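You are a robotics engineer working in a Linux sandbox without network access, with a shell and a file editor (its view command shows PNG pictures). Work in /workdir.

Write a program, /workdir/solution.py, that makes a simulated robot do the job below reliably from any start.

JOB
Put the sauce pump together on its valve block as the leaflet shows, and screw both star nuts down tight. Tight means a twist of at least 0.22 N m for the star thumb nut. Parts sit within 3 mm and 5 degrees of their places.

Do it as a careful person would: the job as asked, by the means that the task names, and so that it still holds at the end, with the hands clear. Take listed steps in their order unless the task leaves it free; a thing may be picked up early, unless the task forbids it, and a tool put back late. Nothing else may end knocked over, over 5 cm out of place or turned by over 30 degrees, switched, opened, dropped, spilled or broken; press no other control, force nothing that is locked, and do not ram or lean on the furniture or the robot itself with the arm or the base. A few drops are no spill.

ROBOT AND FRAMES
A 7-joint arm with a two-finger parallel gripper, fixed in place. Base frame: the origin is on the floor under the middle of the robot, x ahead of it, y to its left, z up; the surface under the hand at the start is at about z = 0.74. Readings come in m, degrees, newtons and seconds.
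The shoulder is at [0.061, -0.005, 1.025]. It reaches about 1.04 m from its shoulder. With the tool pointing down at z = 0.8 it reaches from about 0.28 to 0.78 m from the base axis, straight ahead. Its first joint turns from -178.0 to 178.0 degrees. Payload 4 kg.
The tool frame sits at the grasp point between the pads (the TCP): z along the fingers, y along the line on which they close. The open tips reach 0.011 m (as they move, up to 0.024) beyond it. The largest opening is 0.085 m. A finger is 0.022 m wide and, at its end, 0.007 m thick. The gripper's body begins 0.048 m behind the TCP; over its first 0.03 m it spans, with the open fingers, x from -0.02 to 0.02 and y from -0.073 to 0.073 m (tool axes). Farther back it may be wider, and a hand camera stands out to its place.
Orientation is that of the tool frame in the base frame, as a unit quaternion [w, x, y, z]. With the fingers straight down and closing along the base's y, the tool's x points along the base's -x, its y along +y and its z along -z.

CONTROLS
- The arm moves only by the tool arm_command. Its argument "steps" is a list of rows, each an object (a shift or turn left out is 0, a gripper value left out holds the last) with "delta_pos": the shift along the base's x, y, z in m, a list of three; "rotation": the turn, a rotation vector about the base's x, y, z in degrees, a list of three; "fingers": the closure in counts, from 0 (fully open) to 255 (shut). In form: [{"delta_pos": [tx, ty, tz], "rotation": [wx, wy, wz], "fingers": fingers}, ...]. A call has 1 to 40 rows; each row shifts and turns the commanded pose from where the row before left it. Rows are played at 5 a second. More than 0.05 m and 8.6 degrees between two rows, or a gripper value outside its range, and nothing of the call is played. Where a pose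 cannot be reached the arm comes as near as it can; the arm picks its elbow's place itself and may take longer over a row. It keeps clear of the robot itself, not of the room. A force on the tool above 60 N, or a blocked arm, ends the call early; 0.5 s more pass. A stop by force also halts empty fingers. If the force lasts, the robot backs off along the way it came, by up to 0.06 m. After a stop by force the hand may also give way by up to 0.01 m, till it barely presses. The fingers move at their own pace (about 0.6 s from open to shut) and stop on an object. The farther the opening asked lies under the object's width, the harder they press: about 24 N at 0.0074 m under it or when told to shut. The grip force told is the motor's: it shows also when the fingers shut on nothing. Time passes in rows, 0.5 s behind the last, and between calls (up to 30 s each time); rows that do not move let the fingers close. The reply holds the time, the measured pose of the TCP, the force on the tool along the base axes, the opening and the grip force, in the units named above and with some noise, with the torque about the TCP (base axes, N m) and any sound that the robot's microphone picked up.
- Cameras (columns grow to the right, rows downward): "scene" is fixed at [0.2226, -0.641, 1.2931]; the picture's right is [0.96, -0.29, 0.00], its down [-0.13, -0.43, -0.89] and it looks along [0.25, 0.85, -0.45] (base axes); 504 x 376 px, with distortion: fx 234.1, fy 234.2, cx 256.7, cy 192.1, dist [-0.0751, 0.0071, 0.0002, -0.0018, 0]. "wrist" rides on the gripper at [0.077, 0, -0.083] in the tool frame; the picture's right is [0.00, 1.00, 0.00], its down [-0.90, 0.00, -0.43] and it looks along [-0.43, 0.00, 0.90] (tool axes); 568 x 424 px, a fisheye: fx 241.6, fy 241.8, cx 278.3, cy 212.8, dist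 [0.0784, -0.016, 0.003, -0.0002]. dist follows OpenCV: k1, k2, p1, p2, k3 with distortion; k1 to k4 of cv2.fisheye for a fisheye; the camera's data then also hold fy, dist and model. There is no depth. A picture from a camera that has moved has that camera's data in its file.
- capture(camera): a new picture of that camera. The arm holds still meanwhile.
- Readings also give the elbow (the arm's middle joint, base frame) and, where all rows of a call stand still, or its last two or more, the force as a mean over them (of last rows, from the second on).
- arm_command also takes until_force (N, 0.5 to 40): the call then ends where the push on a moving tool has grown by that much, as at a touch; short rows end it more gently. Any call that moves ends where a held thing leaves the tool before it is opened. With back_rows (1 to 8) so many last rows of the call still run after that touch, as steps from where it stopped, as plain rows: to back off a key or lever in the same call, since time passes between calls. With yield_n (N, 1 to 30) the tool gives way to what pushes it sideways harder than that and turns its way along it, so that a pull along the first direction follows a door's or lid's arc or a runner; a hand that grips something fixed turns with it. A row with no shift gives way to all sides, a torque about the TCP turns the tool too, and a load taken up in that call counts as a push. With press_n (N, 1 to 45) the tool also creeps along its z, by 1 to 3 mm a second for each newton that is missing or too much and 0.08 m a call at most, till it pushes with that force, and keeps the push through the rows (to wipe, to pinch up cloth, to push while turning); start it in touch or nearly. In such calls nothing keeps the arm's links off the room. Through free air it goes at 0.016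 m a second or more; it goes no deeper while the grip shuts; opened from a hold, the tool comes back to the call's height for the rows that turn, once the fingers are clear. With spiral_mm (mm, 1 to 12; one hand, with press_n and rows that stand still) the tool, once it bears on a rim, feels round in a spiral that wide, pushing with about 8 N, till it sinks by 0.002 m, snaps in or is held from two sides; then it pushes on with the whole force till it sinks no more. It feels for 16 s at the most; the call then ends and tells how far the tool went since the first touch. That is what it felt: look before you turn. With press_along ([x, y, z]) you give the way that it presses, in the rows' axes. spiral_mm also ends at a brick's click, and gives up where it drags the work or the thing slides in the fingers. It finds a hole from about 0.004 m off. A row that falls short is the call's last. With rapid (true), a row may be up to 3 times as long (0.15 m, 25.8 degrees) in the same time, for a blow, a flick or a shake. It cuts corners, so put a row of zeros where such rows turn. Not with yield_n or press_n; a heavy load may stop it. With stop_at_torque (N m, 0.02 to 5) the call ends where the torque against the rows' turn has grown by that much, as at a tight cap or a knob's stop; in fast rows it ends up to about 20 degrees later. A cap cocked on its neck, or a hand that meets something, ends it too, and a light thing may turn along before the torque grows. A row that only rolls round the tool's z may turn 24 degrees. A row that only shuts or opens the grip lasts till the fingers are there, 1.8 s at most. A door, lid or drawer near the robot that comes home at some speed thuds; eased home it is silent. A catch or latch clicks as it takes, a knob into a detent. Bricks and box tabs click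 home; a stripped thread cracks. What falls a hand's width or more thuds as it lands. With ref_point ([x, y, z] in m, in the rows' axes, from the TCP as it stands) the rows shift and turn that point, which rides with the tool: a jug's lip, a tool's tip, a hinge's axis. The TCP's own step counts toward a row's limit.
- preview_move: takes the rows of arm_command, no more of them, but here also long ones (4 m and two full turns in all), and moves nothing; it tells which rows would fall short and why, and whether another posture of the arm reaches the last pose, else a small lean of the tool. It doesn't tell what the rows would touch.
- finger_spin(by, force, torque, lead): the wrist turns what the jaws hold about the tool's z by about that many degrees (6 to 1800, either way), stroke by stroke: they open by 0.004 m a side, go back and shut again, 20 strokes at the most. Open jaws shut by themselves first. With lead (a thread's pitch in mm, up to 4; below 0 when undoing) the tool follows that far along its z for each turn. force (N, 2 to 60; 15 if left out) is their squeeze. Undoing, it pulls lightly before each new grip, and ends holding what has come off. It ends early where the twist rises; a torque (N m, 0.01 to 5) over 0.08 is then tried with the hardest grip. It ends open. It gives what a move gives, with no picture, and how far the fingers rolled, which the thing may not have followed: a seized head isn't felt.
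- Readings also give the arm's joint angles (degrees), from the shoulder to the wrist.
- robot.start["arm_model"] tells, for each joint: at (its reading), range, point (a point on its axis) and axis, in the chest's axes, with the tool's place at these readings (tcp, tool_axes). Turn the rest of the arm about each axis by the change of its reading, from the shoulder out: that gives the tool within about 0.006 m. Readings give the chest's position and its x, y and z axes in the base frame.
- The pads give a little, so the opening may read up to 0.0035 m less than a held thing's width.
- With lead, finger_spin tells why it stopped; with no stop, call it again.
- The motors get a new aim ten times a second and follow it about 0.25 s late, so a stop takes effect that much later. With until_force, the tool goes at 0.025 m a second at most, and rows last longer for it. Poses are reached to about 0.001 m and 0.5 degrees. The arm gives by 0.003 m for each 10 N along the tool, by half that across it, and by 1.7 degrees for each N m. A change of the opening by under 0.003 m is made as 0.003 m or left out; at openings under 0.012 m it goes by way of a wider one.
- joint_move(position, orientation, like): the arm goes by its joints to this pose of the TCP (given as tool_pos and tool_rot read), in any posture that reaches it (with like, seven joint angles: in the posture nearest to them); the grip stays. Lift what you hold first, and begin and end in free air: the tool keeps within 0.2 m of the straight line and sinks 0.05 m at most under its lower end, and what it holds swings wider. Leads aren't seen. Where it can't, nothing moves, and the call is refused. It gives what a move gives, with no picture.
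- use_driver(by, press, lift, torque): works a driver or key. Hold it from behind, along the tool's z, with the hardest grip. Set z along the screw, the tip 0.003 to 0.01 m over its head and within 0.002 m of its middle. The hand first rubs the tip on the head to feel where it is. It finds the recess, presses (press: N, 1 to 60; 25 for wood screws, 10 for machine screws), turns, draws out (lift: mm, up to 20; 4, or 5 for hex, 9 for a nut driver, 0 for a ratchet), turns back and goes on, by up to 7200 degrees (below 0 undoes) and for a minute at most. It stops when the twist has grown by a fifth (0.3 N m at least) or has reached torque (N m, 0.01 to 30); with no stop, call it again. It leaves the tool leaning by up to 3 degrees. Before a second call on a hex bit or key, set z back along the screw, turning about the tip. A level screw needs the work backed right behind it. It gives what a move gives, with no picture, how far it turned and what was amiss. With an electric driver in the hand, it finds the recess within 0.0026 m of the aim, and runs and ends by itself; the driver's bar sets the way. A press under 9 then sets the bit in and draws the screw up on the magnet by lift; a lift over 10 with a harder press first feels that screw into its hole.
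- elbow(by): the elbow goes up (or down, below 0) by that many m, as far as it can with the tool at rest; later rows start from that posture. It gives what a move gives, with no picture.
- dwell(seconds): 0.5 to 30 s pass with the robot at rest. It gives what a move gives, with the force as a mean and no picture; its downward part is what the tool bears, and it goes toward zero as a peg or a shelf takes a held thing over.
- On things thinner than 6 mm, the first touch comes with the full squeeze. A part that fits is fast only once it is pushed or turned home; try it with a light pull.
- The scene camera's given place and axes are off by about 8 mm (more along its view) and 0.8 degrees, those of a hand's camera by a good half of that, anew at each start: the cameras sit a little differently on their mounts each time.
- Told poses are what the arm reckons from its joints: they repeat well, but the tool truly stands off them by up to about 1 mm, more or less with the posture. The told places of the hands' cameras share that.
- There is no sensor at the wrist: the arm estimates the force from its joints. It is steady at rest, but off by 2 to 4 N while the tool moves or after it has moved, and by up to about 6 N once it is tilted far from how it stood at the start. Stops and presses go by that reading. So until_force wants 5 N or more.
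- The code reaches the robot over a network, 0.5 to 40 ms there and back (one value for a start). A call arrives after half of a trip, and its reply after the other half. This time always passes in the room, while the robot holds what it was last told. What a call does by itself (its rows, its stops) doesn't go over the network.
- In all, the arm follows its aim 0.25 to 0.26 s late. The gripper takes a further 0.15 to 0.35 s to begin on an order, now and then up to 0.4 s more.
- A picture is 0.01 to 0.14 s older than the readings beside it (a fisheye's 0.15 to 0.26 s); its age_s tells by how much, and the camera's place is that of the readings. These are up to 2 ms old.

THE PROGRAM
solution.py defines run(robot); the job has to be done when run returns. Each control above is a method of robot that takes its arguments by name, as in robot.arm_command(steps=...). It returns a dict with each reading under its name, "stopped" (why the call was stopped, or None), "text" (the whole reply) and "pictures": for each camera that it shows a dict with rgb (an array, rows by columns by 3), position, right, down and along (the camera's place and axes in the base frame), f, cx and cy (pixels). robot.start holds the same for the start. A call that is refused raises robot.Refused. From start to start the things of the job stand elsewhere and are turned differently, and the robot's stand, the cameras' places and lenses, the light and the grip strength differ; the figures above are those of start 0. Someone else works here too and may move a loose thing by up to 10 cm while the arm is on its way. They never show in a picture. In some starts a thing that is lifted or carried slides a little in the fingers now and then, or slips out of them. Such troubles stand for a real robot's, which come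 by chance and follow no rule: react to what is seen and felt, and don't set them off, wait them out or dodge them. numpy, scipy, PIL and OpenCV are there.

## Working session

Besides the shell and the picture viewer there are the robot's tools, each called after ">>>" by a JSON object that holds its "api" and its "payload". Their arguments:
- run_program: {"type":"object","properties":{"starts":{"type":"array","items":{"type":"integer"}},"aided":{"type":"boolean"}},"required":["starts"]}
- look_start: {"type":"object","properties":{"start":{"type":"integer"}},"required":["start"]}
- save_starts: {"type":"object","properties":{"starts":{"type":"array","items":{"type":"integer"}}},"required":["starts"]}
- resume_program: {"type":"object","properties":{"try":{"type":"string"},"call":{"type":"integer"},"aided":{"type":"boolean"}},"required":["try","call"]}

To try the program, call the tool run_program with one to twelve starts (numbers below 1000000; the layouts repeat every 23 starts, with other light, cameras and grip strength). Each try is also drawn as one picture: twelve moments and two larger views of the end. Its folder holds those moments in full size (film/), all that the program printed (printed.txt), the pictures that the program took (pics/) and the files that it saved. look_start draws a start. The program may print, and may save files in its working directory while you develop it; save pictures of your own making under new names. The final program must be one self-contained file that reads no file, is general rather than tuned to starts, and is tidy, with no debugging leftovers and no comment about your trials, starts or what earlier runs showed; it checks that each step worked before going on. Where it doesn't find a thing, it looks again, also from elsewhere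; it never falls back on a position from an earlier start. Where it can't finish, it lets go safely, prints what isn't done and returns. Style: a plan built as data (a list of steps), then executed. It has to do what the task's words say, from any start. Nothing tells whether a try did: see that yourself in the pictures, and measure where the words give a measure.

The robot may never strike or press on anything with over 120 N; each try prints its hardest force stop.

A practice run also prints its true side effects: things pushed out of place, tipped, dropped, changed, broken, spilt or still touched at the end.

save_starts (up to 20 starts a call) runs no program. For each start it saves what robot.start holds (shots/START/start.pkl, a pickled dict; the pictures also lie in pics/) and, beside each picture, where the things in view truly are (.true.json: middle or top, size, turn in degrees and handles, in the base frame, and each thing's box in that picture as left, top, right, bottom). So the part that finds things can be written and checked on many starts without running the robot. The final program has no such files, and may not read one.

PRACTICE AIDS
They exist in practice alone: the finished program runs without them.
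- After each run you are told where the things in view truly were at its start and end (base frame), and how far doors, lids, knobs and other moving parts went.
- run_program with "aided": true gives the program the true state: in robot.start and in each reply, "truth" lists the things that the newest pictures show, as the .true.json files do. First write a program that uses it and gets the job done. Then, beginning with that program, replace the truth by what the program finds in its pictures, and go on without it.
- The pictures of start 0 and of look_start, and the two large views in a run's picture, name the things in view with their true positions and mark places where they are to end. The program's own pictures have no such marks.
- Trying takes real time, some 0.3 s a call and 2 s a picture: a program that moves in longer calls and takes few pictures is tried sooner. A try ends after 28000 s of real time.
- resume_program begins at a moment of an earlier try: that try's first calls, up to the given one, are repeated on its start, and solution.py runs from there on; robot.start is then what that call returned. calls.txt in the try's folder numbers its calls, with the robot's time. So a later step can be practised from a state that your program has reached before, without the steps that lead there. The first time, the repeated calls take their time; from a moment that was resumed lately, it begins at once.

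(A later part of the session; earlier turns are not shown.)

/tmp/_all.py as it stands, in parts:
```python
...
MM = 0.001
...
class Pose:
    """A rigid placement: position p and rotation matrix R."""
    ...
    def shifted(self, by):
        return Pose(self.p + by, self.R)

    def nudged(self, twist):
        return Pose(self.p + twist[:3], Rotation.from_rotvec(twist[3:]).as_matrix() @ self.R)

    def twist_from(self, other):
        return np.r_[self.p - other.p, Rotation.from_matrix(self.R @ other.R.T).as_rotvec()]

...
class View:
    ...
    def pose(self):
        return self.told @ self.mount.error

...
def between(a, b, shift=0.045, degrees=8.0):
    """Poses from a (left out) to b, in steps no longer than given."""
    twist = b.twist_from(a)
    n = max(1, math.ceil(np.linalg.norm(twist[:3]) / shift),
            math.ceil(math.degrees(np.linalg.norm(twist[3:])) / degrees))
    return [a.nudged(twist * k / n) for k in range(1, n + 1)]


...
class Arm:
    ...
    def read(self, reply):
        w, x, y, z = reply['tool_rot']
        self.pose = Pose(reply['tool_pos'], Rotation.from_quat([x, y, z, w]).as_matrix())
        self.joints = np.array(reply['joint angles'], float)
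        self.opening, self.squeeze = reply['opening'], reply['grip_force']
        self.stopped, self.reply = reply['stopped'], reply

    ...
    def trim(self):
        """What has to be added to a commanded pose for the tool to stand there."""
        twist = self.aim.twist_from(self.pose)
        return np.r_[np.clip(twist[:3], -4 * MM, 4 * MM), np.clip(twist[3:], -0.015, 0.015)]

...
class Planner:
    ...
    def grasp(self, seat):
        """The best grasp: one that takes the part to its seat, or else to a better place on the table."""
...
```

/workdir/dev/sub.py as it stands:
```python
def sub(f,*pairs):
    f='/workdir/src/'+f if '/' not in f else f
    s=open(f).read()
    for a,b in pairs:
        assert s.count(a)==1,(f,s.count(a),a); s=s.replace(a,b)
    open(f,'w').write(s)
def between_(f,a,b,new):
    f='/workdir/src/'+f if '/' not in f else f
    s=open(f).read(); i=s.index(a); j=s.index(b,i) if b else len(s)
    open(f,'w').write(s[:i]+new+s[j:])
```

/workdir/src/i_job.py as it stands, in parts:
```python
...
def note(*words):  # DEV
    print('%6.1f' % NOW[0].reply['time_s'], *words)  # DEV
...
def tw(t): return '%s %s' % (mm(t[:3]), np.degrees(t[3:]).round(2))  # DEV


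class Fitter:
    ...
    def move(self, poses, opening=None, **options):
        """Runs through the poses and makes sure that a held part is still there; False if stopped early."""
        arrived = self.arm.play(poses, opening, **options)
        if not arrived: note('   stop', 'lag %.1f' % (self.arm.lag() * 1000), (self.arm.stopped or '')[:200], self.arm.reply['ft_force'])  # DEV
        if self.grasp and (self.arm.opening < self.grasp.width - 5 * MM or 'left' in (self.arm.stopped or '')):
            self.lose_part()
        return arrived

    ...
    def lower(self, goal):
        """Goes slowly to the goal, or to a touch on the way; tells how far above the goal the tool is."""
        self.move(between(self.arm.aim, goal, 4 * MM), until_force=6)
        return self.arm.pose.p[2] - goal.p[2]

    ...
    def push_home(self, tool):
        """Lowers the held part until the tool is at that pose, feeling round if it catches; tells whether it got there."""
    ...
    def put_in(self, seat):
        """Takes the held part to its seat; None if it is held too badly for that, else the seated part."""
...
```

```bash
cd /workdir && cat src/h_grasp.py
```

```text
# ---------------------------------------------------------------- choosing grasps

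FLIP = np.diag([1.0, -1.0, -1.0])


@dataclass
class Grasp:
    """A part as the hand takes it: the tool's pose, and the part's pose in the tool's frame."""
    part: Thing
    grip: Grip
    tool: Pose
    held: Pose
    cost: float
    opening: float = 0.0

    @property
    def kind(self):
        return self.part.kind

    @property
    def width(self):
        return self.grip.width * MM


@dataclass
class Placing:
    """Where a held part is to rest, and how far above that it has to be let go."""
    cost: float = math.inf
    goal: Pose = None
    drop: float = 0.0


def crowding(tool, opening, relief):
    """0 where the hand has ample room, more as it gets tight, and infinite where it would touch."""
    tips, body = (tool.out(points) for points in hand_points(round(opening, 3)))
    for cost, margin in ((0, 6 * MM), (1.5, 4 * MM), (4, 2 * MM)):
        if relief.gap(tips, margin).min() > 0.8 * MM and relief.gap(body, 2 * margin).min() > 2 * margin:
            return cost
    return math.inf


def candidates(part):
    """Every grasp of the part that comes from above, whether there is room for it or not."""
    kind, axis = part.kind, Z if part.kind is BALL else part.pose.axis
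    frame = part.pose.R
    if not kind.repeat:
        level = unit(np.cross(Z, axis)) if abs(axis[2]) < 0.999 else unit(np.cross(axis, X))
        frame = np.stack([np.cross(level, axis), level, axis], 1)
    leans = [turn(Y, lean) for lean in range(-56, 57, 8)]
    for grip in kind.grips:
        point = part.pose.p + frame @ grip.point * MM
        for spin, roll, aside in itertools.product(grip.spins, grip.rolls, {grip.aside, -grip.aside}):
            closing, rolled = frame @ turn(Z, spin) @ Y, turn(X, roll)
            down = -axis * np.sign(axis[2]) if abs(axis[2]) > 0.85 else unit(closing * closing[2] - Z)
            for lean in leans if abs(closing[2]) < 0.65 else ():
                square = np.stack([np.cross(closing, down), closing, down], 1) @ lean
                slant = angle(square @ rolled @ Z, -Z)
                if slant > 58:
                    continue
                offset = np.array([aside, 0, grip.depth]) * MM - tip_depth(grip.width * MM) * Z
                held = Pose(point + square @ offset, square).inverse() @ Pose(part.pose.p, frame)
                if kind is BALL or (kind.reversible and held.axis[2] > 0):
                    held.R = FLIP if kind is BALL else held.R @ FLIP
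                tool = Pose(point + square @ rolled @ offset, square @ rolled)
                yield Grasp(part, grip, tool, held, grip.cost + abs(roll) / 2 + (slant / 14)**1.5)


class Planner:
    """Weighs grasps and placings by the room round the hand and the ease of the arm's posture."""

    def __init__(self, arm, scene, part):
        self.arm, self.scene, self.part = arm, scene, part
        self.wrist = arm.chain.inverse([arm.aim])[0][0, 6]
        self.crowded, self.relief = scene.relief(), scene.relief(without=part)

    def strain(self, tools, rise):
        """How awkward each pose is for the arm, which has to rise straight up from it."""
        chain = self.arm.chain
        q, room = chain.inverse(tools)
        room = np.minimum(room, chain.inverse([tool.shifted(rise * Z) for tool in tools])[1])
        joints = chain.forward(q)[2]
        forearm = joints[:, 3] + np.linspace(0, 1, 6)[:, None, None] * (joints[:, 5] - joints[:, 3])
        free = (room > 6) & (self.relief.gap(forearm, 0.05).min(0) > 0.05)
        return np.where(free, 4 * ramp(room, 30, 6)**2 + np.abs(q[:, 6] - self.wrist) / 150, math.inf)

    def placing(self, grasp, goals, drop, rise, opening):
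        """The best of the goals for a part held like this."""
        tools, best = [goal @ grasp.held.inverse() for goal in goals], Placing()
        tips = hand_points(round(grasp.width, 3))[0]
        costs = self.strain(tools, rise)
        for k in np.argsort(costs):
            if costs[k] >= best.cost:
                break
            above = max(1 * MM - self.relief.gap(tools[k].out(tips), 6 * MM).min(), 0)
            if above <= drop + 0.5 * MM:
                tool = tools[k].shifted(above * Z)
                cost = costs[k] + max(crowding(tool, gape, self.relief) for gape in (grasp.width, opening))
                if cost < best.cost:
                    best = Placing(cost, goals[k], above)
        return best

    def seating(self, grasp, seat):
        kind = grasp.kind
        if angle(grasp.held.axis, -Z) > kind.lean:
            return Placing()
        goals = [seat @ Pose(R=turn(Z, spin)) for spin in range(0, 360, 180 if kind is YOKE else 15)]
        return self.placing(grasp, goals, kind.drop * MM, (kind.drop + kind.lead_in + 15) * MM, grasp.width + 12 * MM)

    @cached_property
    def spots(self):
        """Some bare places on the table within easy reach."""
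        places = self.scene.plan.points(0)
        bare = self.scene.on_table(places, 0.03) & (self.relief.gap(places + MM * Z, 2 * MM) > 0)
        room = cv2.distanceTransform(np.uint8(bare), cv2.DIST_L2, 5) * self.scene.plan.cell
        reach = np.linalg.norm((places - self.arm.chain.shoulder)[..., :2], axis=2)
        merit = np.minimum(room, 0.09) - 0.03 * np.linalg.norm(places - self.scene.block.pose.p, axis=2)
        return self.scene.plan.peaks(np.where((room > 0.035) & (abs(reach - 0.48) < 0.15), merit, -1), 0.04, -0.5)[:4]

    def can_be_stood_up(self, lying):
        """Whether the hand could later take a part that lies like this at a slant."""
        down, level = -unit(lying.axis + 0.9 * Z), np.cross(Z, lying.axis)
        tool = Pose(lying.p - 0.035 * down, np.stack([np.cross(level, down), level, down], 1))
        return self.strain([tool], 0.045)[0] < 4 and crowding(tool, 0.05, self.relief) == 0

    def staging(self, grasp, upright):
        """The best way to set the part down on the table, upright or on its side."""
        back = -grasp.held.R[2]
        up = Z if upright else unit(back * [1, 1, 0])
        if angle(up, back) > 58 or (not upright and grasp.kind not in (CYLINDER, PISTON, NUT)):
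            return Placing()
        goals = []
        for yaw in range(0, 360, 30):
            R = turn(Z, yaw) @ swing(up, Z)
            specks = grasp.kind.shape.specks @ R.T
            rests = self.spots - Z * specks[:, 2].min()
            goals += [Pose(p, R) for p in rests if self.relief.gap(p + specks, 12 * MM).min() > -MM]
        if not upright:
            goals = [goal for goal in goals if self.can_be_stood_up(goal)] or goals
        return self.placing(grasp, goals, 1.5 * MM, 0.04, grasp.opening) if goals else Placing()

    def room_to_take(self, grasp):
        """How tight it is for the fingers to come down round the part and close; sets the opening for that."""
        best, swept = math.inf, crowding(grasp.tool, grasp.width, self.relief)
        for extra in (10, 18, 26, 36):
            opening = min(grasp.width + extra * MM, Arm.WIDEST)
            if swept < best:
                swept = max(swept, crowding(grasp.tool, opening, self.relief))
                cost = max(swept, crowding(grasp.tool, opening, self.crowded))
                if cost < best:
                    best, grasp.opening = cost, opening
        return best

    def grasp(self, seat):
        """The best grasp: one that takes the part to its seat, or else to a better place on the table."""
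        grasps, best, least = list(candidates(self.part)), None, math.inf
        costs = np.array([grasp.cost for grasp in grasps]) + self.strain([grasp.tool for grasp in grasps], 0.045)
        onward = {}
        for k in np.argsort(costs):
            grasp = grasps[k]
            if costs[k] >= least:
                break
            key = (id(grasp.grip), *np.round(grasp.held.p / MM), *np.round(grasp.held.axis * 50))
            if costs[k] + onward.get(key, 0) >= least:
                continue
            eye = grasp.tool.out(self.arm.mount.told.p) + 0.04 * Z
            grasp.cost = costs[k] + self.room_to_take(grasp) + 2 * self.scene.block.hides(self.part.pose.p, eye)
            if grasp.cost < least and key not in onward:
                onward[key] = self.seating(grasp, seat).cost
                for upright, extra in ((True, 12), (False, 30)):
                    if onward[key] > extra:
                        onward[key] = min(onward[key], extra + self.staging(grasp, upright).cost)
            grasp.cost += onward.get(key, 0)
            if grasp.cost < least:
                best, least = grasp, grasp.cost
        return best
```

```bash
cd /workdir && cat src/i_job.py dev/wrap.py dev/build.sh dev/lib.py dev/sub.py dev/trace.py
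```

```text
# ---------------------------------------------------------------- the work

def note(*words):  # DEV
    print('%6.1f' % NOW[0].reply['time_s'], *words)  # DEV
NOW = [None]  # DEV
def mm(v): return (np.asarray(v) * 1000).round(1)  # DEV
def tw(t): return '%s %s' % (mm(t[:3]), np.degrees(t[3:]).round(2))  # DEV


class Fitter:
    """Finds, fetches and fits the parts."""

    def __init__(self, robot):
        self.arm = Arm(robot)
        self.scene = self.grasp = None
        NOW[0] = self.arm  # DEV

    # ---- moving

    def headroom(self):
        """A function that tells how far the tool, with what it holds, could safely sink from a pose on the way."""
        if not self.scene:
            return lambda pose: pose.p[2] - TABLE - 0.3
        points = np.vstack(hand_points(round(self.arm.opening, 3)))[::2]
        if self.grasp:
            points = np.vstack([points, self.grasp.held.out(self.grasp.kind.shape.specks)])
        relief = self.scene.relief(without=self.grasp and self.grasp.part)

        def room(pose):
            placed = pose.out(points)
            return min(relief.gap(placed, 0.025).min() - 0.02, placed[:, 2].min() - TABLE - 0.105)
        return room

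    def move(self, poses, opening=None, **options):
        """Runs through the poses and makes sure that a held part is still there; False if stopped early."""
        arrived = self.arm.play(poses, opening, **options)
        if not arrived: note('   stop', 'lag %.1f' % (self.arm.lag() * 1000), (self.arm.stopped or '')[:200], self.arm.reply['ft_force'])  # DEV
        if self.grasp and (self.arm.opening < self.grasp.width - 5 * MM or 'left' in (self.arm.stopped or '')):
            self.lose_part()
        return arrived

    def lose_part(self):
        part, self.grasp = self.grasp.part, None
        self.scene.parts.remove(part)
        raise Trouble(f'the {part.kind.name} left the fingers')

    def travel(self, goal, opening=None):
        """Goes over everything to the goal and comes to rest there."""
        arm, headroom = self.arm, self.headroom()
        if self.move(arm.route(goal, headroom) + [goal] * 2, opening):
            return
        if arm.stopped and 'force' in arm.stopped:
            raise Trouble('the hand met something on its way')
        start, end = (arm.chain.within_reach(Pose([*pose.p[:2], TABLE + 0.37], pose.R)) for pose in (arm.pose, goal))
        note('   repose', arm.joints, arm.chain.inverse([goal])[0][0].round())  # DEV
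        self.move(between(arm.aim, start))
        arm.repose(end)
        if not self.move(arm.route(goal, headroom) + [goal] * 2):
            raise Trouble('the arm did not reach its goal')

    def lower(self, goal):
        """Goes slowly to the goal, or to a touch on the way; tells how far above the goal the tool is."""
        self.move(between(self.arm.aim, goal, 4 * MM), until_force=6)
        return self.arm.pose.p[2] - goal.p[2]

    def let_go(self, opening):
        """Opens the fingers and lifts them over the top of the part."""
        top = (self.arm.pose @ self.grasp.held).out(self.grasp.kind.shape.specks)[:, 2].max()
        self.grasp = None
        self.arm.grip(opening)
        self.rise(top + 0.02)

    def rise(self, height):
        """Lifts the hand straight up until the fingertips are at that height."""
        lowest = self.arm.aim.out(hand_points(round(self.arm.opening, 3))[0])[:, 2].min()
        goal = self.arm.aim.shifted(max(height - lowest, 0) * Z)
        poses = [self.arm.chain.within_reach(pose) for pose in between(self.arm.aim, goal, 0.02)]
        self.move(poses + poses[-1:] * 2)

    # ---- looking

    def look(self, pose, opening=None):
        self.travel(pose, opening)
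        return self.arm.picture()

    def vantage(self, pose):
        """The pose, raised and tilted as needed for a look from there."""
        return self.arm.chain.within_reach(pose.shifted(max(-self.headroom()(pose), 0) * Z))

    def sweep(self):
        """Pictures of the whole table, from two arcs round the shoulder."""
        chain, stations = self.arm.chain, []
        for arc, (radius, side, lean, pitch) in enumerate([(0.68, 90, 15, 20), (0.38, -90, 0, 30)]):
            for bearing in range(-120, 121, pitch):
                out = turn(Z, bearing) @ X
                R = turn(np.cross(out, Z), lean) @ pointing_down(bearing + side)
                stations.append((arc, bearing, Pose([*(chain.shoulder + radius * out)[:2], TABLE + 0.3], R)))
        views, last = [self.arm.picture()], (0, -180)
        table = np.float32(self.scene.outline if self.scene else [self.arm.pose.p[:2]])
        while True:
            green = cv2.erode(np.uint8(views[-1].tints['green'] > 0.5), np.ones((5, 5)))
            seen = views[-1].onto(np.argwhere(green[::4, ::4])[:, ::-1] * 4, TABLE)[:, :2]
            table = cv2.convexHull(np.float32(np.vstack([table, seen[np.linalg.norm(seen, axis=1) < 1.1]])))[:, 0]
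            due = [station for station in stations if cv2.pointPolygonTest(table, station[2].p[:2].tolist(), True) > -0.06]
            if not due:
                return views
            last = min(due, key=lambda station: (station[0] != last[0], abs(station[1] - last[1])))
            stations.remove(last)
            views.append(self.look(last[2], Arm.WIDEST))

    def survey(self):
        """Finds everything on the table afresh."""
        views = self.sweep()
        if self.scene:
            self.scene.parts = [part for part in self.scene.parts if part.seated]
            self.scene.find_fixtures(views)
        else:
            self.scene = Scene(views, self.arm.mount)
            block = self.scene.block.pose
            out = heading(self.arm.chain.outward(block.p))
            close = [self.look(Pose(block.out(np.array([x, 0, 0.19])), pointing_down(out + side)))
                     for x, side in ((-0.03, -120), (0.03, -40), (-0.03, 40), (0.03, 120))]
            note('before', tw(self.arm.mount.error.twist_from(Pose())), mm(block.p), heading(block.R[:, 0]))  # DEV
            self.scene.calibrate(views + close)
            views += close
            note('after ', tw(self.arm.mount.error.twist_from(Pose())), mm(self.scene.block.pose.p), heading(self.scene.block.pose.R[:, 0]))  # DEV
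        self.scene.complete(views)
        note('survey', ' '.join('%s %.2f' % (p.kind.name.split()[-1], p.score) for p in self.scene.loose()))  # DEV

    def look_round(self, place):
        """Looks at a place from three sides and brings the list of the parts there up to date."""
        scene, out = self.scene, self.arm.chain.outward(place)
        sides = (-100, 0, 100) if self.arm.joints[6] > 0 else (100, 0, -100)
        views = [self.look(self.vantage(Pose([*place[:2], TABLE], pointing_down(heading(out) + side))), Arm.WIDEST)
                 for side in sides]
        for part in scene.loose(near=place):
            found = scene.shows(part, views)
            if found and found.score < 0.45:
                scene.parts.remove(part)
        scene.complete(views, place)
        note('round', mm(place), ' '.join('%s %.2f tilt %.0f' % (p.kind.name.split()[-1], p.score, angle(p.pose.axis, Z)) for p in scene.loose(near=place)))  # DEV

    def watch(self, part, view):
        """Updates the part from a new view; Trouble if it or a neighbour is no longer where it was."""
        for other in self.scene.loose(near=part.pose.p, within=0.1):
            found = self.scene.shows(other, [view])
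            note('   watch', other.kind.name, other is part, found and ('%.2f (%.2f)' % (found.score, other.score), tw(found.pose.twist_from(other.pose))))  # DEV
            if found and found.score < (0.5 if other is part else 0.25) * other.score:
                self.scene.parts.remove(other)
                raise Trouble(f'the {other.kind.name} is no longer where it was')
            if found and other is part:
                part.pose, part.views = found.pose, found.views

    # ---- fetching

    def choose(self, kind, seat):
        """The best grasp of any loose part of the kind."""
        if not self.scene.loose([kind]):
            self.survey()
        for part in self.scene.loose([kind]):
            if part.score < 0.5 and part in self.scene.parts:
                self.look_round(part.pose.p)
        parts = sorted(self.scene.loose([kind]), key=lambda part: part.kind is not BALL and abs(part.pose.axis[2]) < 0.9)
        grasps = []
        for part in parts:
            if not grasps or abs(part.pose.axis[2]) > 0.9:
                grasps += filter(None, [Planner(self.arm, self.scene, part).grasp(seat)])
        if not grasps:
            raise Trouble(f'no {kind.name} was found that the hand could take')
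        return min(grasps, key=lambda grasp: grasp.cost)

    def fetch(self, kind, seat):
        """Closes in on a part while watching it, and takes it."""
        arm, grasp = self.arm, self.choose(kind, seat)
        part = grasp.part
        stand = self.vantage(grasp.tool.shifted(-0.1 * grasp.tool.axis))
        for _ in range(5):
            note('grasp', kind.name, mm(part.pose.p), 'tilt %.0f cost %.1f slant %.0f grip %d open %.0f' % (angle(part.pose.axis, Z), grasp.cost, angle(grasp.tool.axis, -Z), kind.grips.index(grasp.grip), grasp.opening * 1000))  # DEV
            self.watch(part, self.look(stand, grasp.opening))
            grasp = Planner(arm, self.scene, part).grasp(seat)
            if not grasp:
                raise Trouble(f'there is no room to take the {kind.name}')
            lowest = grasp.tool.out(hand_points(round(grasp.opening, 3))[0])[:, 2].min()
            stand = grasp.tool.shifted(max(part.skin[:, 2].max() + 0.012 - lowest, 0.03) * Z)
            if np.linalg.norm(stand.p - arm.aim.p) < 8 * MM and np.linalg.norm(stand.twist_from(arm.aim)[3:]) < 0.3:
                break
        else:
            raise Trouble(f'the {kind.name} did not stay in place')
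        self.move(between(arm.aim, stand), grasp.opening)
        if self.lower(grasp.tool.nudged(arm.trim())) > 2.5 * MM:
            raise Trouble(f'the fingers met something on the way to the {kind.name}')
        arm.grip(grasp.width - kind.squeeze * MM)
        note('   closed %.1f' % (arm.opening * 1000), arm.squeeze, 'off', tw(arm.pose.twist_from(grasp.tool)))  # DEV
        if not -5 * MM < arm.opening - grasp.width < 5.5 * MM:
            self.scene.parts.remove(part)
            raise Trouble(f'the fingers did not close on the {kind.name}')
        missed = arm.pose.into(grasp.tool.p) * [1, 0, 1]
        grasp.held, self.grasp = grasp.held.shifted(missed), grasp
        self.move(between(arm.aim, arm.aim.shifted(0.02 * Z), 0.01))

    def check_hold(self, view):
        """Measures how the part lies in the fingers; tells whether it has slid since it was last seen."""
        grasp, tool = self.grasp, view.tool
        firm = Thing(grasp.kind, tool @ grasp.held)
        steps = Grid((-0.015, -0.015), (0.015, 0.015), 1.5 * MM).points(-TABLE).reshape(-1, 3)
        shifts, slid = steps[:, [0, 2, 1]] @ tool.R.T, Thing(grasp.kind, firm.pose, -1)
        for tilt in (0,) if grasp.kind is BALL else (0, -3, 3, -7, 7, -12, 12, -18, 18, -25, 25, -33, 33):
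            pose = tool @ Pose(0.015 * Z, turn(Y, tilt)) @ Pose(-0.015 * Z) @ grasp.held
            scores = agreement(Thing(grasp.kind, pose), [view], (), shifts)[0] - 5 * np.linalg.norm(steps, axis=1)
            if scores.max() - abs(tilt) / 400 > slid.score:
                slid = Thing(grasp.kind, pose.shifted(shifts[scores.argmax()]), scores.max() - abs(tilt) / 400)
        spin = 15 if grasp.kind is NUT else 0.5
        fit([firm], [latitude((1, 0.5, 0.25), (0.3, 0.4, spin), tool.R)], [view], (2, 1.5, 1, 1))
        fit([slid], [latitude((3, 0.5, 3), (0.3, 3, spin), tool.R)], [view], (2.5, 2, 1.5, 1))
        for thing in (firm, slid):
            self.scene.judge(thing, [view], ())
            note('   hold %.2f' % thing.score, tw((tool.inverse() @ thing.pose).twist_from(grasp.held)))  # DEV
        seen = slid if slid.score > firm.score + 0.08 else firm
        if seen.score < 0.2 and self.arm.squeeze < 10:
            self.lose_part()
        if seen.score >= 0.2:
            grasp.held = tool.inverse() @ seen.pose
            if grasp.kind is BALL:
                grasp.held.R = FLIP
        return seen is slid

    # ---- putting down and putting in

    def set_aside(self):
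        """Sets the held part down on a bare place, upright if the hand can."""
        part = self.grasp.part
        for _ in range(3):
            planner = Planner(self.arm, self.scene, part)
            placing = planner.staging(self.grasp, True)
            placing = placing if placing.goal else planner.staging(self.grasp, False)
            if not placing.goal:
                raise Trouble(f'there is no place to set the {part.kind.name} down')
            note('aside', part.kind.name, mm(placing.goal.p), 'tilt %.0f' % angle(placing.goal.axis, Z))  # DEV
            if not self.check_hold(self.look(placing.goal.shifted(0.035 * Z) @ self.grasp.held.inverse())):
                break
        tool = placing.goal @ self.grasp.held.inverse()
        self.move(between(self.arm.aim, tool.shifted(0.015 * Z)))
        left = self.lower(tool.shifted(-4 * MM * Z))
        note('   down %.1f' % (left * 1000 - 4))  # DEV
        self.let_go(self.grasp.opening)
        part.pose, part.views = placing.goal, ()
        if placing.goal.axis[2] < 0.9:
            self.scene.parts.remove(part)
            self.look_round(part.pose.p)

    def locate_seat(self, goal, view):
        """The goal, corrected by where this view shows the block or the cylinder that a piston goes into."""
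        scene, held = self.scene, Thing(self.grasp.kind, view.tool @ self.grasp.held)
        mates = [part for part in scene.parts if part.seated and part.kind is CYLINDER and held.kind is PISTON
                 and np.linalg.norm((part.pose.p - goal.p)[:2]) < 0.01]
        others = [held] + [thing for thing in scene.things if thing is not self.grasp.part]
        block = Thing(BLOCK, scene.block.pose)
        fit([block], [latitude((0.5, 0.5, 0.5), (0.1, 0.1, 0.1))], [view], (1.5, 1, 1), others[:1] + others[2:])
        note('   block', tw(block.pose.twist_from(scene.block.pose)), '%.2f %.0f' % (agreement(block, [view], others[:1] + others[2:])[0][0], agreement(block, [view], others[:1] + others[2:])[1]))  # DEV
        seen = block.pose @ scene.block.pose.inverse() @ goal
        for mate in mates:
            cylinder = Thing(CYLINDER, mate.pose)
            fit([cylinder], [latitude((0.4, 0.4, 0.2), (0.1, 0.1, 0.1))], [view], (1.5, 1, 1), [held, block])
            note('   mate', mm(mate.pose.p - goal.p), tw(cylinder.pose.twist_from(mate.pose)))  # DEV
            seen.p[:2] = cylinder.pose.out(0.035 * Z)[:2]
        return Pose(seen.p, turn(Z, math.degrees(seen.twist_from(goal)[5])) @ goal.R)

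    def push_home(self, tool):
        """Lowers the held part until the tool is at that pose, feeling round if it catches; tells whether it got there."""
        arm, kind = self.arm, self.grasp.kind
        self.move(between(arm.aim, tool.shifted((kind.lead_in + 15) * MM * Z)))
        self.lower(tool.shifted((kind.lead_in + 4) * MM * Z))
        note('   trim', tw(arm.trim()))  # DEV
        tool = tool.nudged(arm.trim())
        self.move([tool.shifted((kind.lead_in + 3) * MM * Z)])
        past = kind.press * MM
        left = self.lower(tool.shifted(-past * Z)) - past
        note('   left %.1f' % (left * 1000), tw(arm.pose.twist_from(tool)), arm.reply['ft_force'], arm.reply['wrist_torque'])  # DEV
        for _ in range(2):
            if left > 2.5 * MM and kind.lead_in:
                self.move([arm.aim] * 2, press_n=8, press_along=[0, 0, -1], spiral_mm=3)
                note('   spiral', tw(arm.pose.twist_from(tool)), arm.reply['text'].split('\n')[-1][:300])  # DEV
                arm.aim = arm.pose
                left = self.lower(Pose([*arm.aim.p[:2], tool.p[2] - past], arm.aim.R)) - past
                note('   left %.1f' % (left * 1000))  # DEV
        return left < 2.5 * MM

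    def put_in(self, seat):
        """Takes the held part to its seat; None if it is held too badly for that, else the seated part."""
        grasp, kind = self.grasp, self.grasp.kind
        for _ in range(4):
            placing = Planner(self.arm, self.scene, grasp.part).seating(grasp, seat)
            if not placing.goal:
                return None
            over = (placing.drop + (kind.lead_in + 15) * MM) * Z
            aside = -0.08 * self.arm.chain.outward(seat.p) if kind is YOKE else 0
            note('seat', kind.name, 'cost %.1f drop %.1f' % (placing.cost, placing.drop * 1000))  # DEV
            view = self.look(placing.goal.shifted(over + aside) @ grasp.held.inverse())
            if self.check_hold(view):
                continue
            goal = self.locate_seat(placing.goal, view)
            if self.push_home(goal.shifted(placing.drop * Z) @ grasp.held.inverse()):
                grasp.part.pose, grasp.part.views, grasp.part.seated = placing.goal, (), True
                return grasp.part
            self.move(between(self.arm.aim, self.arm.aim.shifted(0.012 * Z)))
        return None

    def confirm(self, part):
        """Checks by a picture that the part sits in its place."""
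        view, others = self.arm.picture(), [thing for thing in self.scene.things if thing is not part]
        seen = Thing(part.kind, part.pose)
        fit([seen], [latitude((1.5, 1.5, 0.3), (0.3, 0.3, 0.5))], [view], (2.5, 2, 1.5, 1), others)
        edges, length = agreement(seen, [view], others)
        self.scene.judge(seen, [view], others)
        note('   confirm %.2f %.2f %.0f' % (edges[0], seen.score, length), tw(seen.pose.twist_from(part.pose)))  # DEV
        if part.kind is CYLINDER:
            part.pose = Pose([*seen.pose.out(0.035 * Z)[:2], part.pose.p[2]], part.pose.R)

    def screw_down(self, nut):
        """Turns the nut until the twist tells that it is tight."""
        arm = self.arm
        self.grasp = None
        for _ in range(8):
            arm.call('finger_spin', by=1800, force=15, torque=0.33, lead=1.25)
            arm.aim = arm.pose
            note('   spin', mm(arm.pose.p - nut.pose.p), arm.joints[6], {k: v for k, v in arm.reply.items() if k not in ('text', 'time_s', 'tool_pos', 'tool_rot', 'joint angles', 'elbow', 'chest position', 'chest axes', 'pictures', 'truth')})  # DEV
            if arm.stopped:
                break
        nut.pose = nut.pose.shifted(-7 * MM * Z)
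        self.rise(nut.pose.p[2] + 0.035)

    def recover(self):
        """Lifts the hand clear after a trouble, and looks what lies below it."""
        arm = self.arm
        if self.grasp:
            return self.rise(TABLE + 0.12)
        if self.scene:
            arm.grip(min(arm.opening + 0.012, Arm.WIDEST))
            place = arm.pose.p
            self.rise(max(TABLE + 0.11, place[2]))
            self.look_round(place)

    def fit_part(self, kind, x):
        """Brings one part of the kind to its seat, x mm along the block."""
        seat = self.scene.block.pose @ Pose(np.array([x, 0, kind.seat]) * MM)
        for _ in range(5):
            if not self.grasp:
                self.fetch(kind, seat)
            part = self.put_in(seat)
            if part:
                if kind is NUT:
                    self.screw_down(part)
                else:
                    self.let_go(self.grasp.width + 12 * MM)
                return self.confirm(part)
            self.set_aside()
        raise Trouble(f'the {kind.name} would not go into its place')


@dataclass
class Step:
    what: str
    action: callable
    arguments: tuple = ()


PLAN = [Step('find the block and the parts', Fitter.survey)] + [
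    Step(f'fit the {kind.name} {x} mm from the middle of the block', Fitter.fit_part, (kind, x))
    for kind, places in ((BALL, CENTRES), (RING, CENTRES), (CYLINDER, CENTRES), (PISTON, CENTRES),
                         (YOKE, (0,)), (NUT, STUDS))
    for x in places]


def carry_out(fitter, step, attempts=6):
    """Does the step, trying again after troubles; tells whether it is done."""
    for attempt in range(attempts):
        try:
            if attempt:
                fitter.recover()
            step.action(fitter, *step.arguments)
            return True
        except Trouble as trouble:
            print(f'{step.what}: {trouble}')
    return False


def run(robot):
    fitter = Fitter(robot)
    for number, step in enumerate(PLAN):
        if not carry_out(fitter, step):
            print('Not done:', '; '.join(step.what for step in PLAN[number:]))
            return
    print('The pump is put together and both nuts are tight.')


# ---- development wrapper (not part of the final program)
import pickle as _pickle, sys as _sys, time as _time, traceback as _tb
class _Recorder:
    def __init__(s, robot):
        s._r = robot; s.start = robot.start; s.Refused = robot.Refused; s._f = open('rec.pkl', 'wb'); s.n = 0; s.t0 = _time.time(); s.spent = {}
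        s._save('start', {}, robot.start)
    def _save(s, name, kw, rep):
        rep = dict(rep)
        if rep.get('pictures'):
            rep['pictures'] = {k: {**v, 'rgb': cv2.imencode('.png', v['rgb'])[1]} for k, v in rep['pictures'].items() if k == 'wrist'}
        _pickle.dump((name, kw, rep), s._f); s._f.flush()
    def __getattr__(s, name):
        def call(**kw):
            t = _time.time(); s.n += 1
            try: rep = getattr(s._r, name)(**kw)
            except s.Refused as e:
                s._save(name, kw, {'refused': str(e)}); raise
            s.spent[name] = s.spent.get(name, 0) + _time.time() - t
            s._save(name, kw, rep); return rep
        return call
_run = run
def run(robot):
    global REC
    out = _sys.stdout; _sys.stdout = open('log.txt', 'w', buffering=1)
    np.set_printoptions(suppress=True, precision=4, linewidth=200)
    REC = _Recorder(robot)
    try: _run(REC)
    except Exception:
        print(_tb.format_exc()); print('CRASH', _tb.format_exc()[-300:], file=out)
    print('real %.0f cpu %.0f' % (_time.time() - REC.t0, _time.process_time()), {k: round(v) for k, v in REC.spent.items()}, 't0 %.0f' % REC.t0)
    _sys.stdout.close(); _sys.stdout = out
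#!/bin/bash
cd /workdir; cat src/*.py "$@" dev/wrap.py > solution.py; python3 -m pyflakes solution.py 2>/dev/null | head; python3 -c "import ast;ast.parse(open('solution.py').read())"
import glob, pickle, sys, os, time, json
_src = ''.join(open(f).read() for f in sorted(glob.glob('/workdir/src/*.py')))
open('/tmp/_all.py','w').write(_src)
exec(compile(_src, '/tmp/_all.py', 'exec'))
np.set_printoptions(suppress=True, precision=4, linewidth=200)
def load(f): return pickle.load(open(f, 'rb'))
def montage(ims, out, cols=2, scale=1.0):
    ims=[cv2.resize(i,None,fx=scale,fy=scale,interpolation=cv2.INTER_CUBIC) if scale!=1 else i for i in ims]
    h=max(i.shape[0] for i in ims); w=max(i.shape[1] for i in ims)
    rows=(len(ims)+cols-1)//cols
    M=np.zeros((rows*h,cols*w,3),np.uint8)
    for k,i in enumerate(ims): M[(k//cols)*h:(k//cols)*h+i.shape[0],(k%cols)*w:(k%cols)*w+i.shape[1]]=i
    cv2.imwrite(out,M[:,:,::-1])
def records(d):
    out=[]
    with open(d+'/rec.pkl','rb') as f:
        while True:
            try: r=pickle.load(f)
            except Exception: break
            for p in (r[2].get('pictures') or {}).values():
                if p['rgb'].ndim<3: p['rgb']=cv2.imdecode(p['rgb'],cv2.IMREAD_UNCHANGED)
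            out.append(r)
    return out
def rpose(rep):
    w,x,y,z=rep['tool_rot']; return Pose(rep['tool_pos'],Rotation.from_quat([x,y,z,w]).as_matrix())
def recviews(d,mount=None):
    V=[]
    for name,kw,rep in records(d):
        mount=mount or Mount(rpose(rep).inverse()@told_pose(rep['pictures']['wrist']))
        if 'tool_rot' in rep: last=rep
        if rep.get('pictures') and 'wrist' in rep['pictures']:
            v=View(rep['pictures']['wrist'],mount,rpose(last),last['opening']); v.truth=rep.get('truth'); V.append(v)
    return V
def surveydir(s): return glob.glob('/workdir/runs/00[789]_start%d'%s)[0]
def alltruth(V):
    T={}
    for v in V:
        for t in v.truth or []: T[(t['name'],tuple(t['centre']))]=t
    return list(T.values())
def draw(v,things,scale=2,crop=None,color=(255,0,255)):
    im=cv2.resize(v.rgb,None,fx=scale,fy=scale,interpolation=cv2.INTER_CUBIC)
    for t in things:
        for p in visible_edges(t,v,things)[1]: cv2.circle(im,tuple(np.round(((p+.5)*scale-.5)*8).astype(int)),6,color,-1,cv2.LINE_AA,3)
    if crop is not None:
        c=v.project(np.array(crop[0],float)); r=crop[1]
        x,y=[int(np.clip(c[k]-r[k],0,v.size[k]-2*r[k])*scale) for k in (0,1)]
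        im=im[y:y+int(2*r[1]*scale),x:x+int(2*r[0]*scale)]
    return im
KINDS={k.name:k for k in (BLOCK,SEAL_BOARD,PISTON_BOARD,LEAFLET)+PARTS}
def cached_scene(s,parts=True):
    V=recviews(surveydir(s)); e,o,T=load('/workdir/dev/scenes/%d.pkl'%s); m=V[0].mount; m.error=Pose(*e)
    sc=Scene.__new__(Scene); sc.mount=m; sc.outline=o; T=[Thing(KINDS[n],Pose(p,R)) for n,p,R in T]
    low,high=o.min(0),o.max(0); sc.plan,sc.fine=Grid(low-.03,high+.03,4*MM),Grid(low-.3,high+.3,2*MM)
    sc.block,sc.fixtures,sc.parts=T[0],T[:4],T[4:] if parts else []; sc.ground=Relief(sc.fine,sc.fixtures)
    return sc,V
def sub(f,*pairs):
    f='/workdir/src/'+f if '/' not in f else f
    s=open(f).read()
    for a,b in pairs:
        assert s.count(a)==1,(f,s.count(a),a); s=s.replace(a,b)
    open(f,'w').write(s)
def between_(f,a,b,new):
    f='/workdir/src/'+f if '/' not in f else f
    s=open(f).read(); i=s.index(a); j=s.index(b,i) if b else len(s)
    open(f,'w').write(s[:i]+new+s[j:])
exec(open('/workdir/dev/lib.py').read())
d=sys.argv[1]; t0,t1=map(float,sys.argv[2:4])
Rr=records(d); aim=rpose(Rr[0][2]); t=0
for n,(name,kw,rep) in enumerate(Rr[1:],1):
    if name=='arm_command':
        a0=aim
        for r in kw['steps']: aim=aim.nudged(np.r_[r.get('delta_pos',[0,0,0]),np.radians(r.get('rotation',[0,0,0]))])
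    if 'tool_rot' in rep:
        t=rep['time_s']; p=rpose(rep); e=p.twist_from(aim)
        if t0<=t<=t1: print(n,'%.1f'%t,name,len(kw.get('steps',[])),{k:v for k,v in kw.items() if k!='steps'},[r['fingers'] for r in kw.get('steps',[]) if 'fingers' in r],'p',(p.p*1000).round(1),'err',(e[:3]*1000).round(1),np.degrees(e[3:]).round(2),'F',rep['ft_force'],'o',rep['opening'],(rep['stopped'] or '')[:int(sys.argv[4]) if len(sys.argv)>4 else 60])
        if rep['stopped'] or name!='arm_command': aim=p
    elif t0<=t<=t1: print(n,name,rep.get('refused',''))
```

```bash
cd /workdir && cat > /tmp/e.py <<'EOF'
exec(open('/workdir/dev/sub.py').read())
between_('i_job.py', "    def push_home(self, tool):", "    def put_in(", '''    def push_home(self, tool):
        """Lowers the held part until the tool is at that pose, feeling round if it catches; tells whether it got there."""
        arm, kind = self.arm, self.grasp.kind
        self.move(between(arm.aim, tool.shifted((kind.lead_in + 15) * MM * Z)))
        for height in (9, 3) if kind.lead_in else ():
            self.move(between(arm.aim, tool.nudged(arm.trim()).shifted((kind.lead_in + height) * MM * Z), 3 * MM))
            note('   trim', tw(arm.trim()), 'off', tw(arm.pose.twist_from(tool.shifted((kind.lead_in + height) * MM * Z))))  # DEV
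        past = kind.press * MM
        self.lower(tool.nudged(arm.trim()).shifted(-past * Z))
        left = arm.pose.p[2] - tool.p[2]
        note('   left', tw(arm.pose.twist_from(tool)), arm.reply['ft_force'], arm.reply['wrist_torque'])  # DEV
        for _ in range(2):
            if left > 2.5 * MM and kind.lead_in:
                self.move([arm.aim] * 2, press_n=8, press_along=[0, 0, -1], spiral_mm=3)
                note('   spiral', tw(arm.pose.twist_from(tool)), arm.reply['text'].split('\\n')[-1][:300])  # DEV
                arm.aim = arm.pose
                left = self.lower(Pose([*arm.aim.p[:2], tool.p[2] - past], arm.aim.R)) - past
                note('   left %.1f' % (left * 1000))  # DEV
        return left < 2.5 * MM

''')
sub('i_job.py', ("left = self.lower(tool.shifted(-4 * MM * Z))", "left = self.lower(tool.nudged(self.arm.trim()).shifted(-3 * MM * Z))"),
 ("note('   down %.1f' % (left * 1000 - 4))", "note('   down', tw(self.arm.pose.twist_from(tool)))"))
EOF
python3 /tmp/e.py && dev/build.sh
```

```text
(no output)
```

>>> {"api": "run_program", "payload": {"starts": [23,24,25,26]}}

```text
start 23: the program ran to its end; ended at 315 s after 174 calls; force stops 0; side effects: none; picture: runs/011_start23/film.png
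truly, at the start (base frame, m): valve ball middle [0.419, 0.414, 0.751], turned 83.0 degrees; seal ring middle [0.621, 0.507, 0.76], turned 87.0 degrees; pump cylinder middle [0.429, 0.256, 0.775], turned -104.0 degrees; piston middle [0.481, 0.0, 0.784], turned 176.0 degrees; valve ball middle [0.494, 0.343, 0.759], turned 117.0 degrees; seal ring middle [0.616, 0.432, 0.76], turned 87.0 degrees; pump cylinder middle [0.515, 0.204, 0.775], turned -122.0 degrees; piston middle [0.531, 0.077, 0.784], turned -159.0 degrees; valve ball middle [0.757, 0.164, 0.751], turned 42.0 degrees; seal ring middle [0.612, 0.357, 0.76], turned 87.0 degrees; pump cylinder middle [0.746, 0.242, 0.775], turned 21.0 degrees; piston middle [0.813, -0.115, 0.784], turned -96.0 degrees; yoke bar middle [0.527, -0.19, 0.765], turned -88.0 degrees; star thumb nut middle [0.729, -0.055, 0.75], turned 40.0 degrees; star thumb nut middle [0.431, -0.32, 0.758], turned -137.0 degrees; piston drain board middle [0.542, -0.189, 0.75], turned -88.0 degrees
truly, at the end (base frame, m): valve ball middle [0.645, 0.062, 0.781], turned 25.0 degrees; seal ring middle [0.64, 0.067, 0.804], turned 31.0 degrees; pump cylinder middle [0.429, 0.256, 0.775], turned -104.0 degrees; piston middle [0.481, 0.0, 0.784], turned 176.0 degrees; valve ball middle [0.646, 0.119, 0.781], turned 48.0 degrees; seal ring middle [0.616, 0.431, 0.76], turned 88.0 degrees; pump cylinder middle [0.515, 0.204, 0.775], turned -122.0 degrees; piston middle [0.531, 0.077, 0.784], turned -159.0 degrees; valve ball middle [0.644, 0.179, 0.781], turned 39.0 degrees; seal ring middle [0.563, -0.375, 0.742], turned -4.0 degrees; pump cylinder middle [0.746, 0.242, 0.775], turned 21.0 degrees; piston middle [0.813, -0.115, 0.784],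 turned -96.0 degrees; yoke bar middle [0.527, -0.19, 0.765], turned -88.0 degrees; star thumb nut middle [0.729, -0.055, 0.75], turned 40.0 degrees; star thumb nut middle [0.431, -0.32, 0.758], turned -137.0 degrees; piston drain board middle [0.542, -0.189, 0.75], turned -88.0 degrees

start 24: the program ran to its end; ended at 476 s after 252 calls; force stops 0; side effects: none; picture: runs/011_start24/film.png
truly, at the start (base frame, m): valve ball middle [0.393, 0.704, 0.751], turned -42.0 degrees; seal ring middle [0.211, 0.557, 0.76], turned 135.0 degrees; pump cylinder middle [0.329, 0.279, 0.775], turned -136.0 degrees; piston middle [0.472, 0.061, 0.784], turned -47.0 degrees; valve ball middle [0.162, 0.64, 0.751], turned -54.0 degrees; seal ring middle [0.264, 0.504, 0.76], turned 135.0 degrees; pump cylinder middle [0.261, 0.265, 0.775], turned 141.0 degrees; piston middle [0.44, 0.231, 0.784], turned -177.0 degrees; valve ball middle [0.083, 0.471, 0.751], turned -45.0 degrees; seal ring middle [0.317, 0.451, 0.76], turned 135.0 degrees; pump cylinder middle [0.436, 0.132, 0.775], turned 127.0 degrees; piston middle [0.825, 0.141, 0.792], turned 143.0 degrees; yoke bar middle [0.82, 0.002, 0.755], turned -170.0 degrees; star thumb nut middle [0.694, 0.207, 0.758], turned -124.0 degrees; star thumb nut middle [0.566, 0.007, 0.75], turned -13.0 degrees; seal drain board middle [0.272, 0.513, 0.749], turned -45.0 degrees
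truly, at the end (base frame, m): valve ball middle [0.471, 0.371, 0.781], turned -133.0 degrees; seal ring middle [0.553, 0.288, 0.795], turned 86.0 degrees; pump cylinder middle [0.329, 0.279, 0.775], turned -136.0 degrees; piston middle [0.472, 0.061, 0.784], turned -47.0 degrees; valve ball middle [0.553, 0.288, 0.781], turned -100.0 degrees; seal ring middle [0.263, 0.503, 0.76], turned 135.0 degrees; pump cylinder middle [0.261, 0.265, 0.775], turned 141.0 degrees; piston middle [0.44, 0.231, 0.784], turned -177.0 degrees; valve ball middle [0.512, 0.329, 0.781], turned -91.0 degrees; seal ring middle [0.317, 0.451, 0.76], turned 135.0 degrees; pump cylinder middle [0.436, 0.132, 0.775], turned 127.0 degrees; piston middle [0.825, 0.141, 0.792], turned 143.0 degrees; yoke bar middle [0.82, 0.002, 0.755], turned -170.0 degrees; star thumb nut middle [0.694, 0.207, 0.758], turned -124.0 degrees; star thumb nut middle [0.566, 0.007, 0.75], turned -13.0 degrees; seal drain board middle [0.272, 0.513, 0.749], turned -45.0 degrees

start 25: the program ran to its end; ended at 305 s after 174 calls; force stops 0; side effects: pump seal is still touched; picture: runs/011_start25/film.png
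truly, at the start (base frame, m): valve ball middle [0.484, 0.168, 0.751], turned -87.0 degrees; seal ring middle [0.524, 0.521, 0.76], turned 92.0 degrees; pump cylinder middle [0.439, 0.229, 0.775], turned 9.0 degrees; piston middle [0.725, 0.148, 0.784], turned 76.0 degrees; valve ball middle [0.371, 0.391, 0.751], turned 122.0 degrees; seal ring middle [0.526, 0.446, 0.76], turned 92.0 degrees; pump cylinder middle [0.694, 0.256, 0.775], turned -91.0 degrees; piston middle [0.442, 0.091, 0.784], turned -27.0 degrees; valve ball middle [0.42, 0.53, 0.759], turned -137.0 degrees; seal ring middle [0.528, 0.371, 0.76], turned 92.0 degrees; pump cylinder middle [0.673, 0.073, 0.775], turned 72.0 degrees; piston middle [0.703, -0.023, 0.784], turned -39.0 degrees; yoke bar middle [0.584, -0.227, 0.765], turned 91.0 degrees; star thumb nut middle [0.434, 0.017, 0.75], turned 119.0 degrees; star thumb nut middle [0.846, -0.169, 0.75], turned 106.0 degrees; piston drain board middle [0.542, -0.168, 0.75], turned -87.0 degrees
truly, at the end (base frame, m): valve ball middle [0.594, 0.12, 0.781], turned -103.0 degrees; seal ring middle [0.523, 0.521, 0.76], turned 93.0 degrees; pump cylinder middle [0.439, 0.229, 0.775], turned 9.0 degrees; piston middle [0.725, 0.148, 0.784], turned 76.0 degrees; valve ball middle [0.595, 0.063, 0.781], turned 77.0 degrees; seal ring middle [0.526, 0.447, 0.76], turned 91.0 degrees; pump cylinder middle [0.694, 0.256, 0.775], turned -91.0 degrees; piston middle [0.442, 0.091, 0.784], turned -27.0 degrees; valve ball middle [0.595, 0.18, 0.781], turned 178.0 degrees; seal ring middle [0.595, 0.06, 0.863], turned 63.0 degrees; pump cylinder middle [0.673, 0.073, 0.775], turned 72.0 degrees; piston middle [0.703, -0.023, 0.784], turned -39.0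 degrees; yoke bar middle [0.584, -0.227, 0.765], turned 91.0 degrees; star thumb nut middle [0.434, 0.017, 0.75], turned 119.0 degrees; star thumb nut middle [0.846, -0.169, 0.75], turned 106.0 degrees; piston drain board middle [0.542, -0.168, 0.75], turned -87.0 degrees

start 26: the program ran to its end; ended at 520 s after 301 calls; force stops 0; side effects: none; picture: runs/011_start26/film.png
truly, at the start (base frame, m): valve ball middle [0.373, 0.362, 0.751], turned -48.0 degrees; seal ring middle [0.443, 0.595, 0.76], turned 90.0 degrees; pump cylinder middle [0.669, 0.402, 0.775], turned -129.0 degrees; piston middle [0.569, 0.265, 0.784], turned 85.0 degrees; valve ball middle [0.304, 0.522, 0.751], turned 71.0 degrees; seal ring middle [0.443, 0.52, 0.76], turned 90.0 degrees; pump cylinder middle [0.347, 0.299, 0.775], turned 144.0 degrees; piston middle [0.619, 0.231, 0.784], turned -174.0 degrees; valve ball middle [0.286, 0.29, 0.751], turned -159.0 degrees; seal ring middle [0.443, 0.445, 0.76], turned 90.0 degrees; pump cylinder middle [0.378, 0.212, 0.775], turned 120.0 degrees; piston middle [0.269, 0.002, 0.784], turned -113.0 degrees; yoke bar middle [0.598, -0.166, 0.762], turned -1.0 degrees; star thumb nut middle [0.446, 0.248, 0.75], turned 31.0 degrees; star thumb nut middle [0.339, 0.017, 0.758], turned -60.0 degrees; piston drain board middle [0.457, -0.108, 0.75], turned -90.0 degrees
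truly, at the end (base frame, m): pump cylinder middle [0.669, 0.402, 0.775], turned -129.0 degrees; piston middle [0.569, 0.265, 0.784], turned 85.0 degrees; seal ring middle [0.441, 0.518, 0.76], turned 90.0 degrees; pump cylinder middle [0.347, 0.299, 0.775], turned 144.0 degrees; piston middle [0.619, 0.231, 0.784], turned -174.0 degrees; seal ring middle [0.443, 0.445, 0.76], turned 90.0 degrees; pump cylinder middle [0.378, 0.212, 0.775], turned 120.0 degrees; yoke bar middle [0.598, -0.166, 0.762], turned -1.0 degrees; star thumb nut middle [0.446, 0.248, 0.75], turned 31.0 degrees; seal drain board middle [0.455, 0.52, 0.749], turned -90.0 degrees
```

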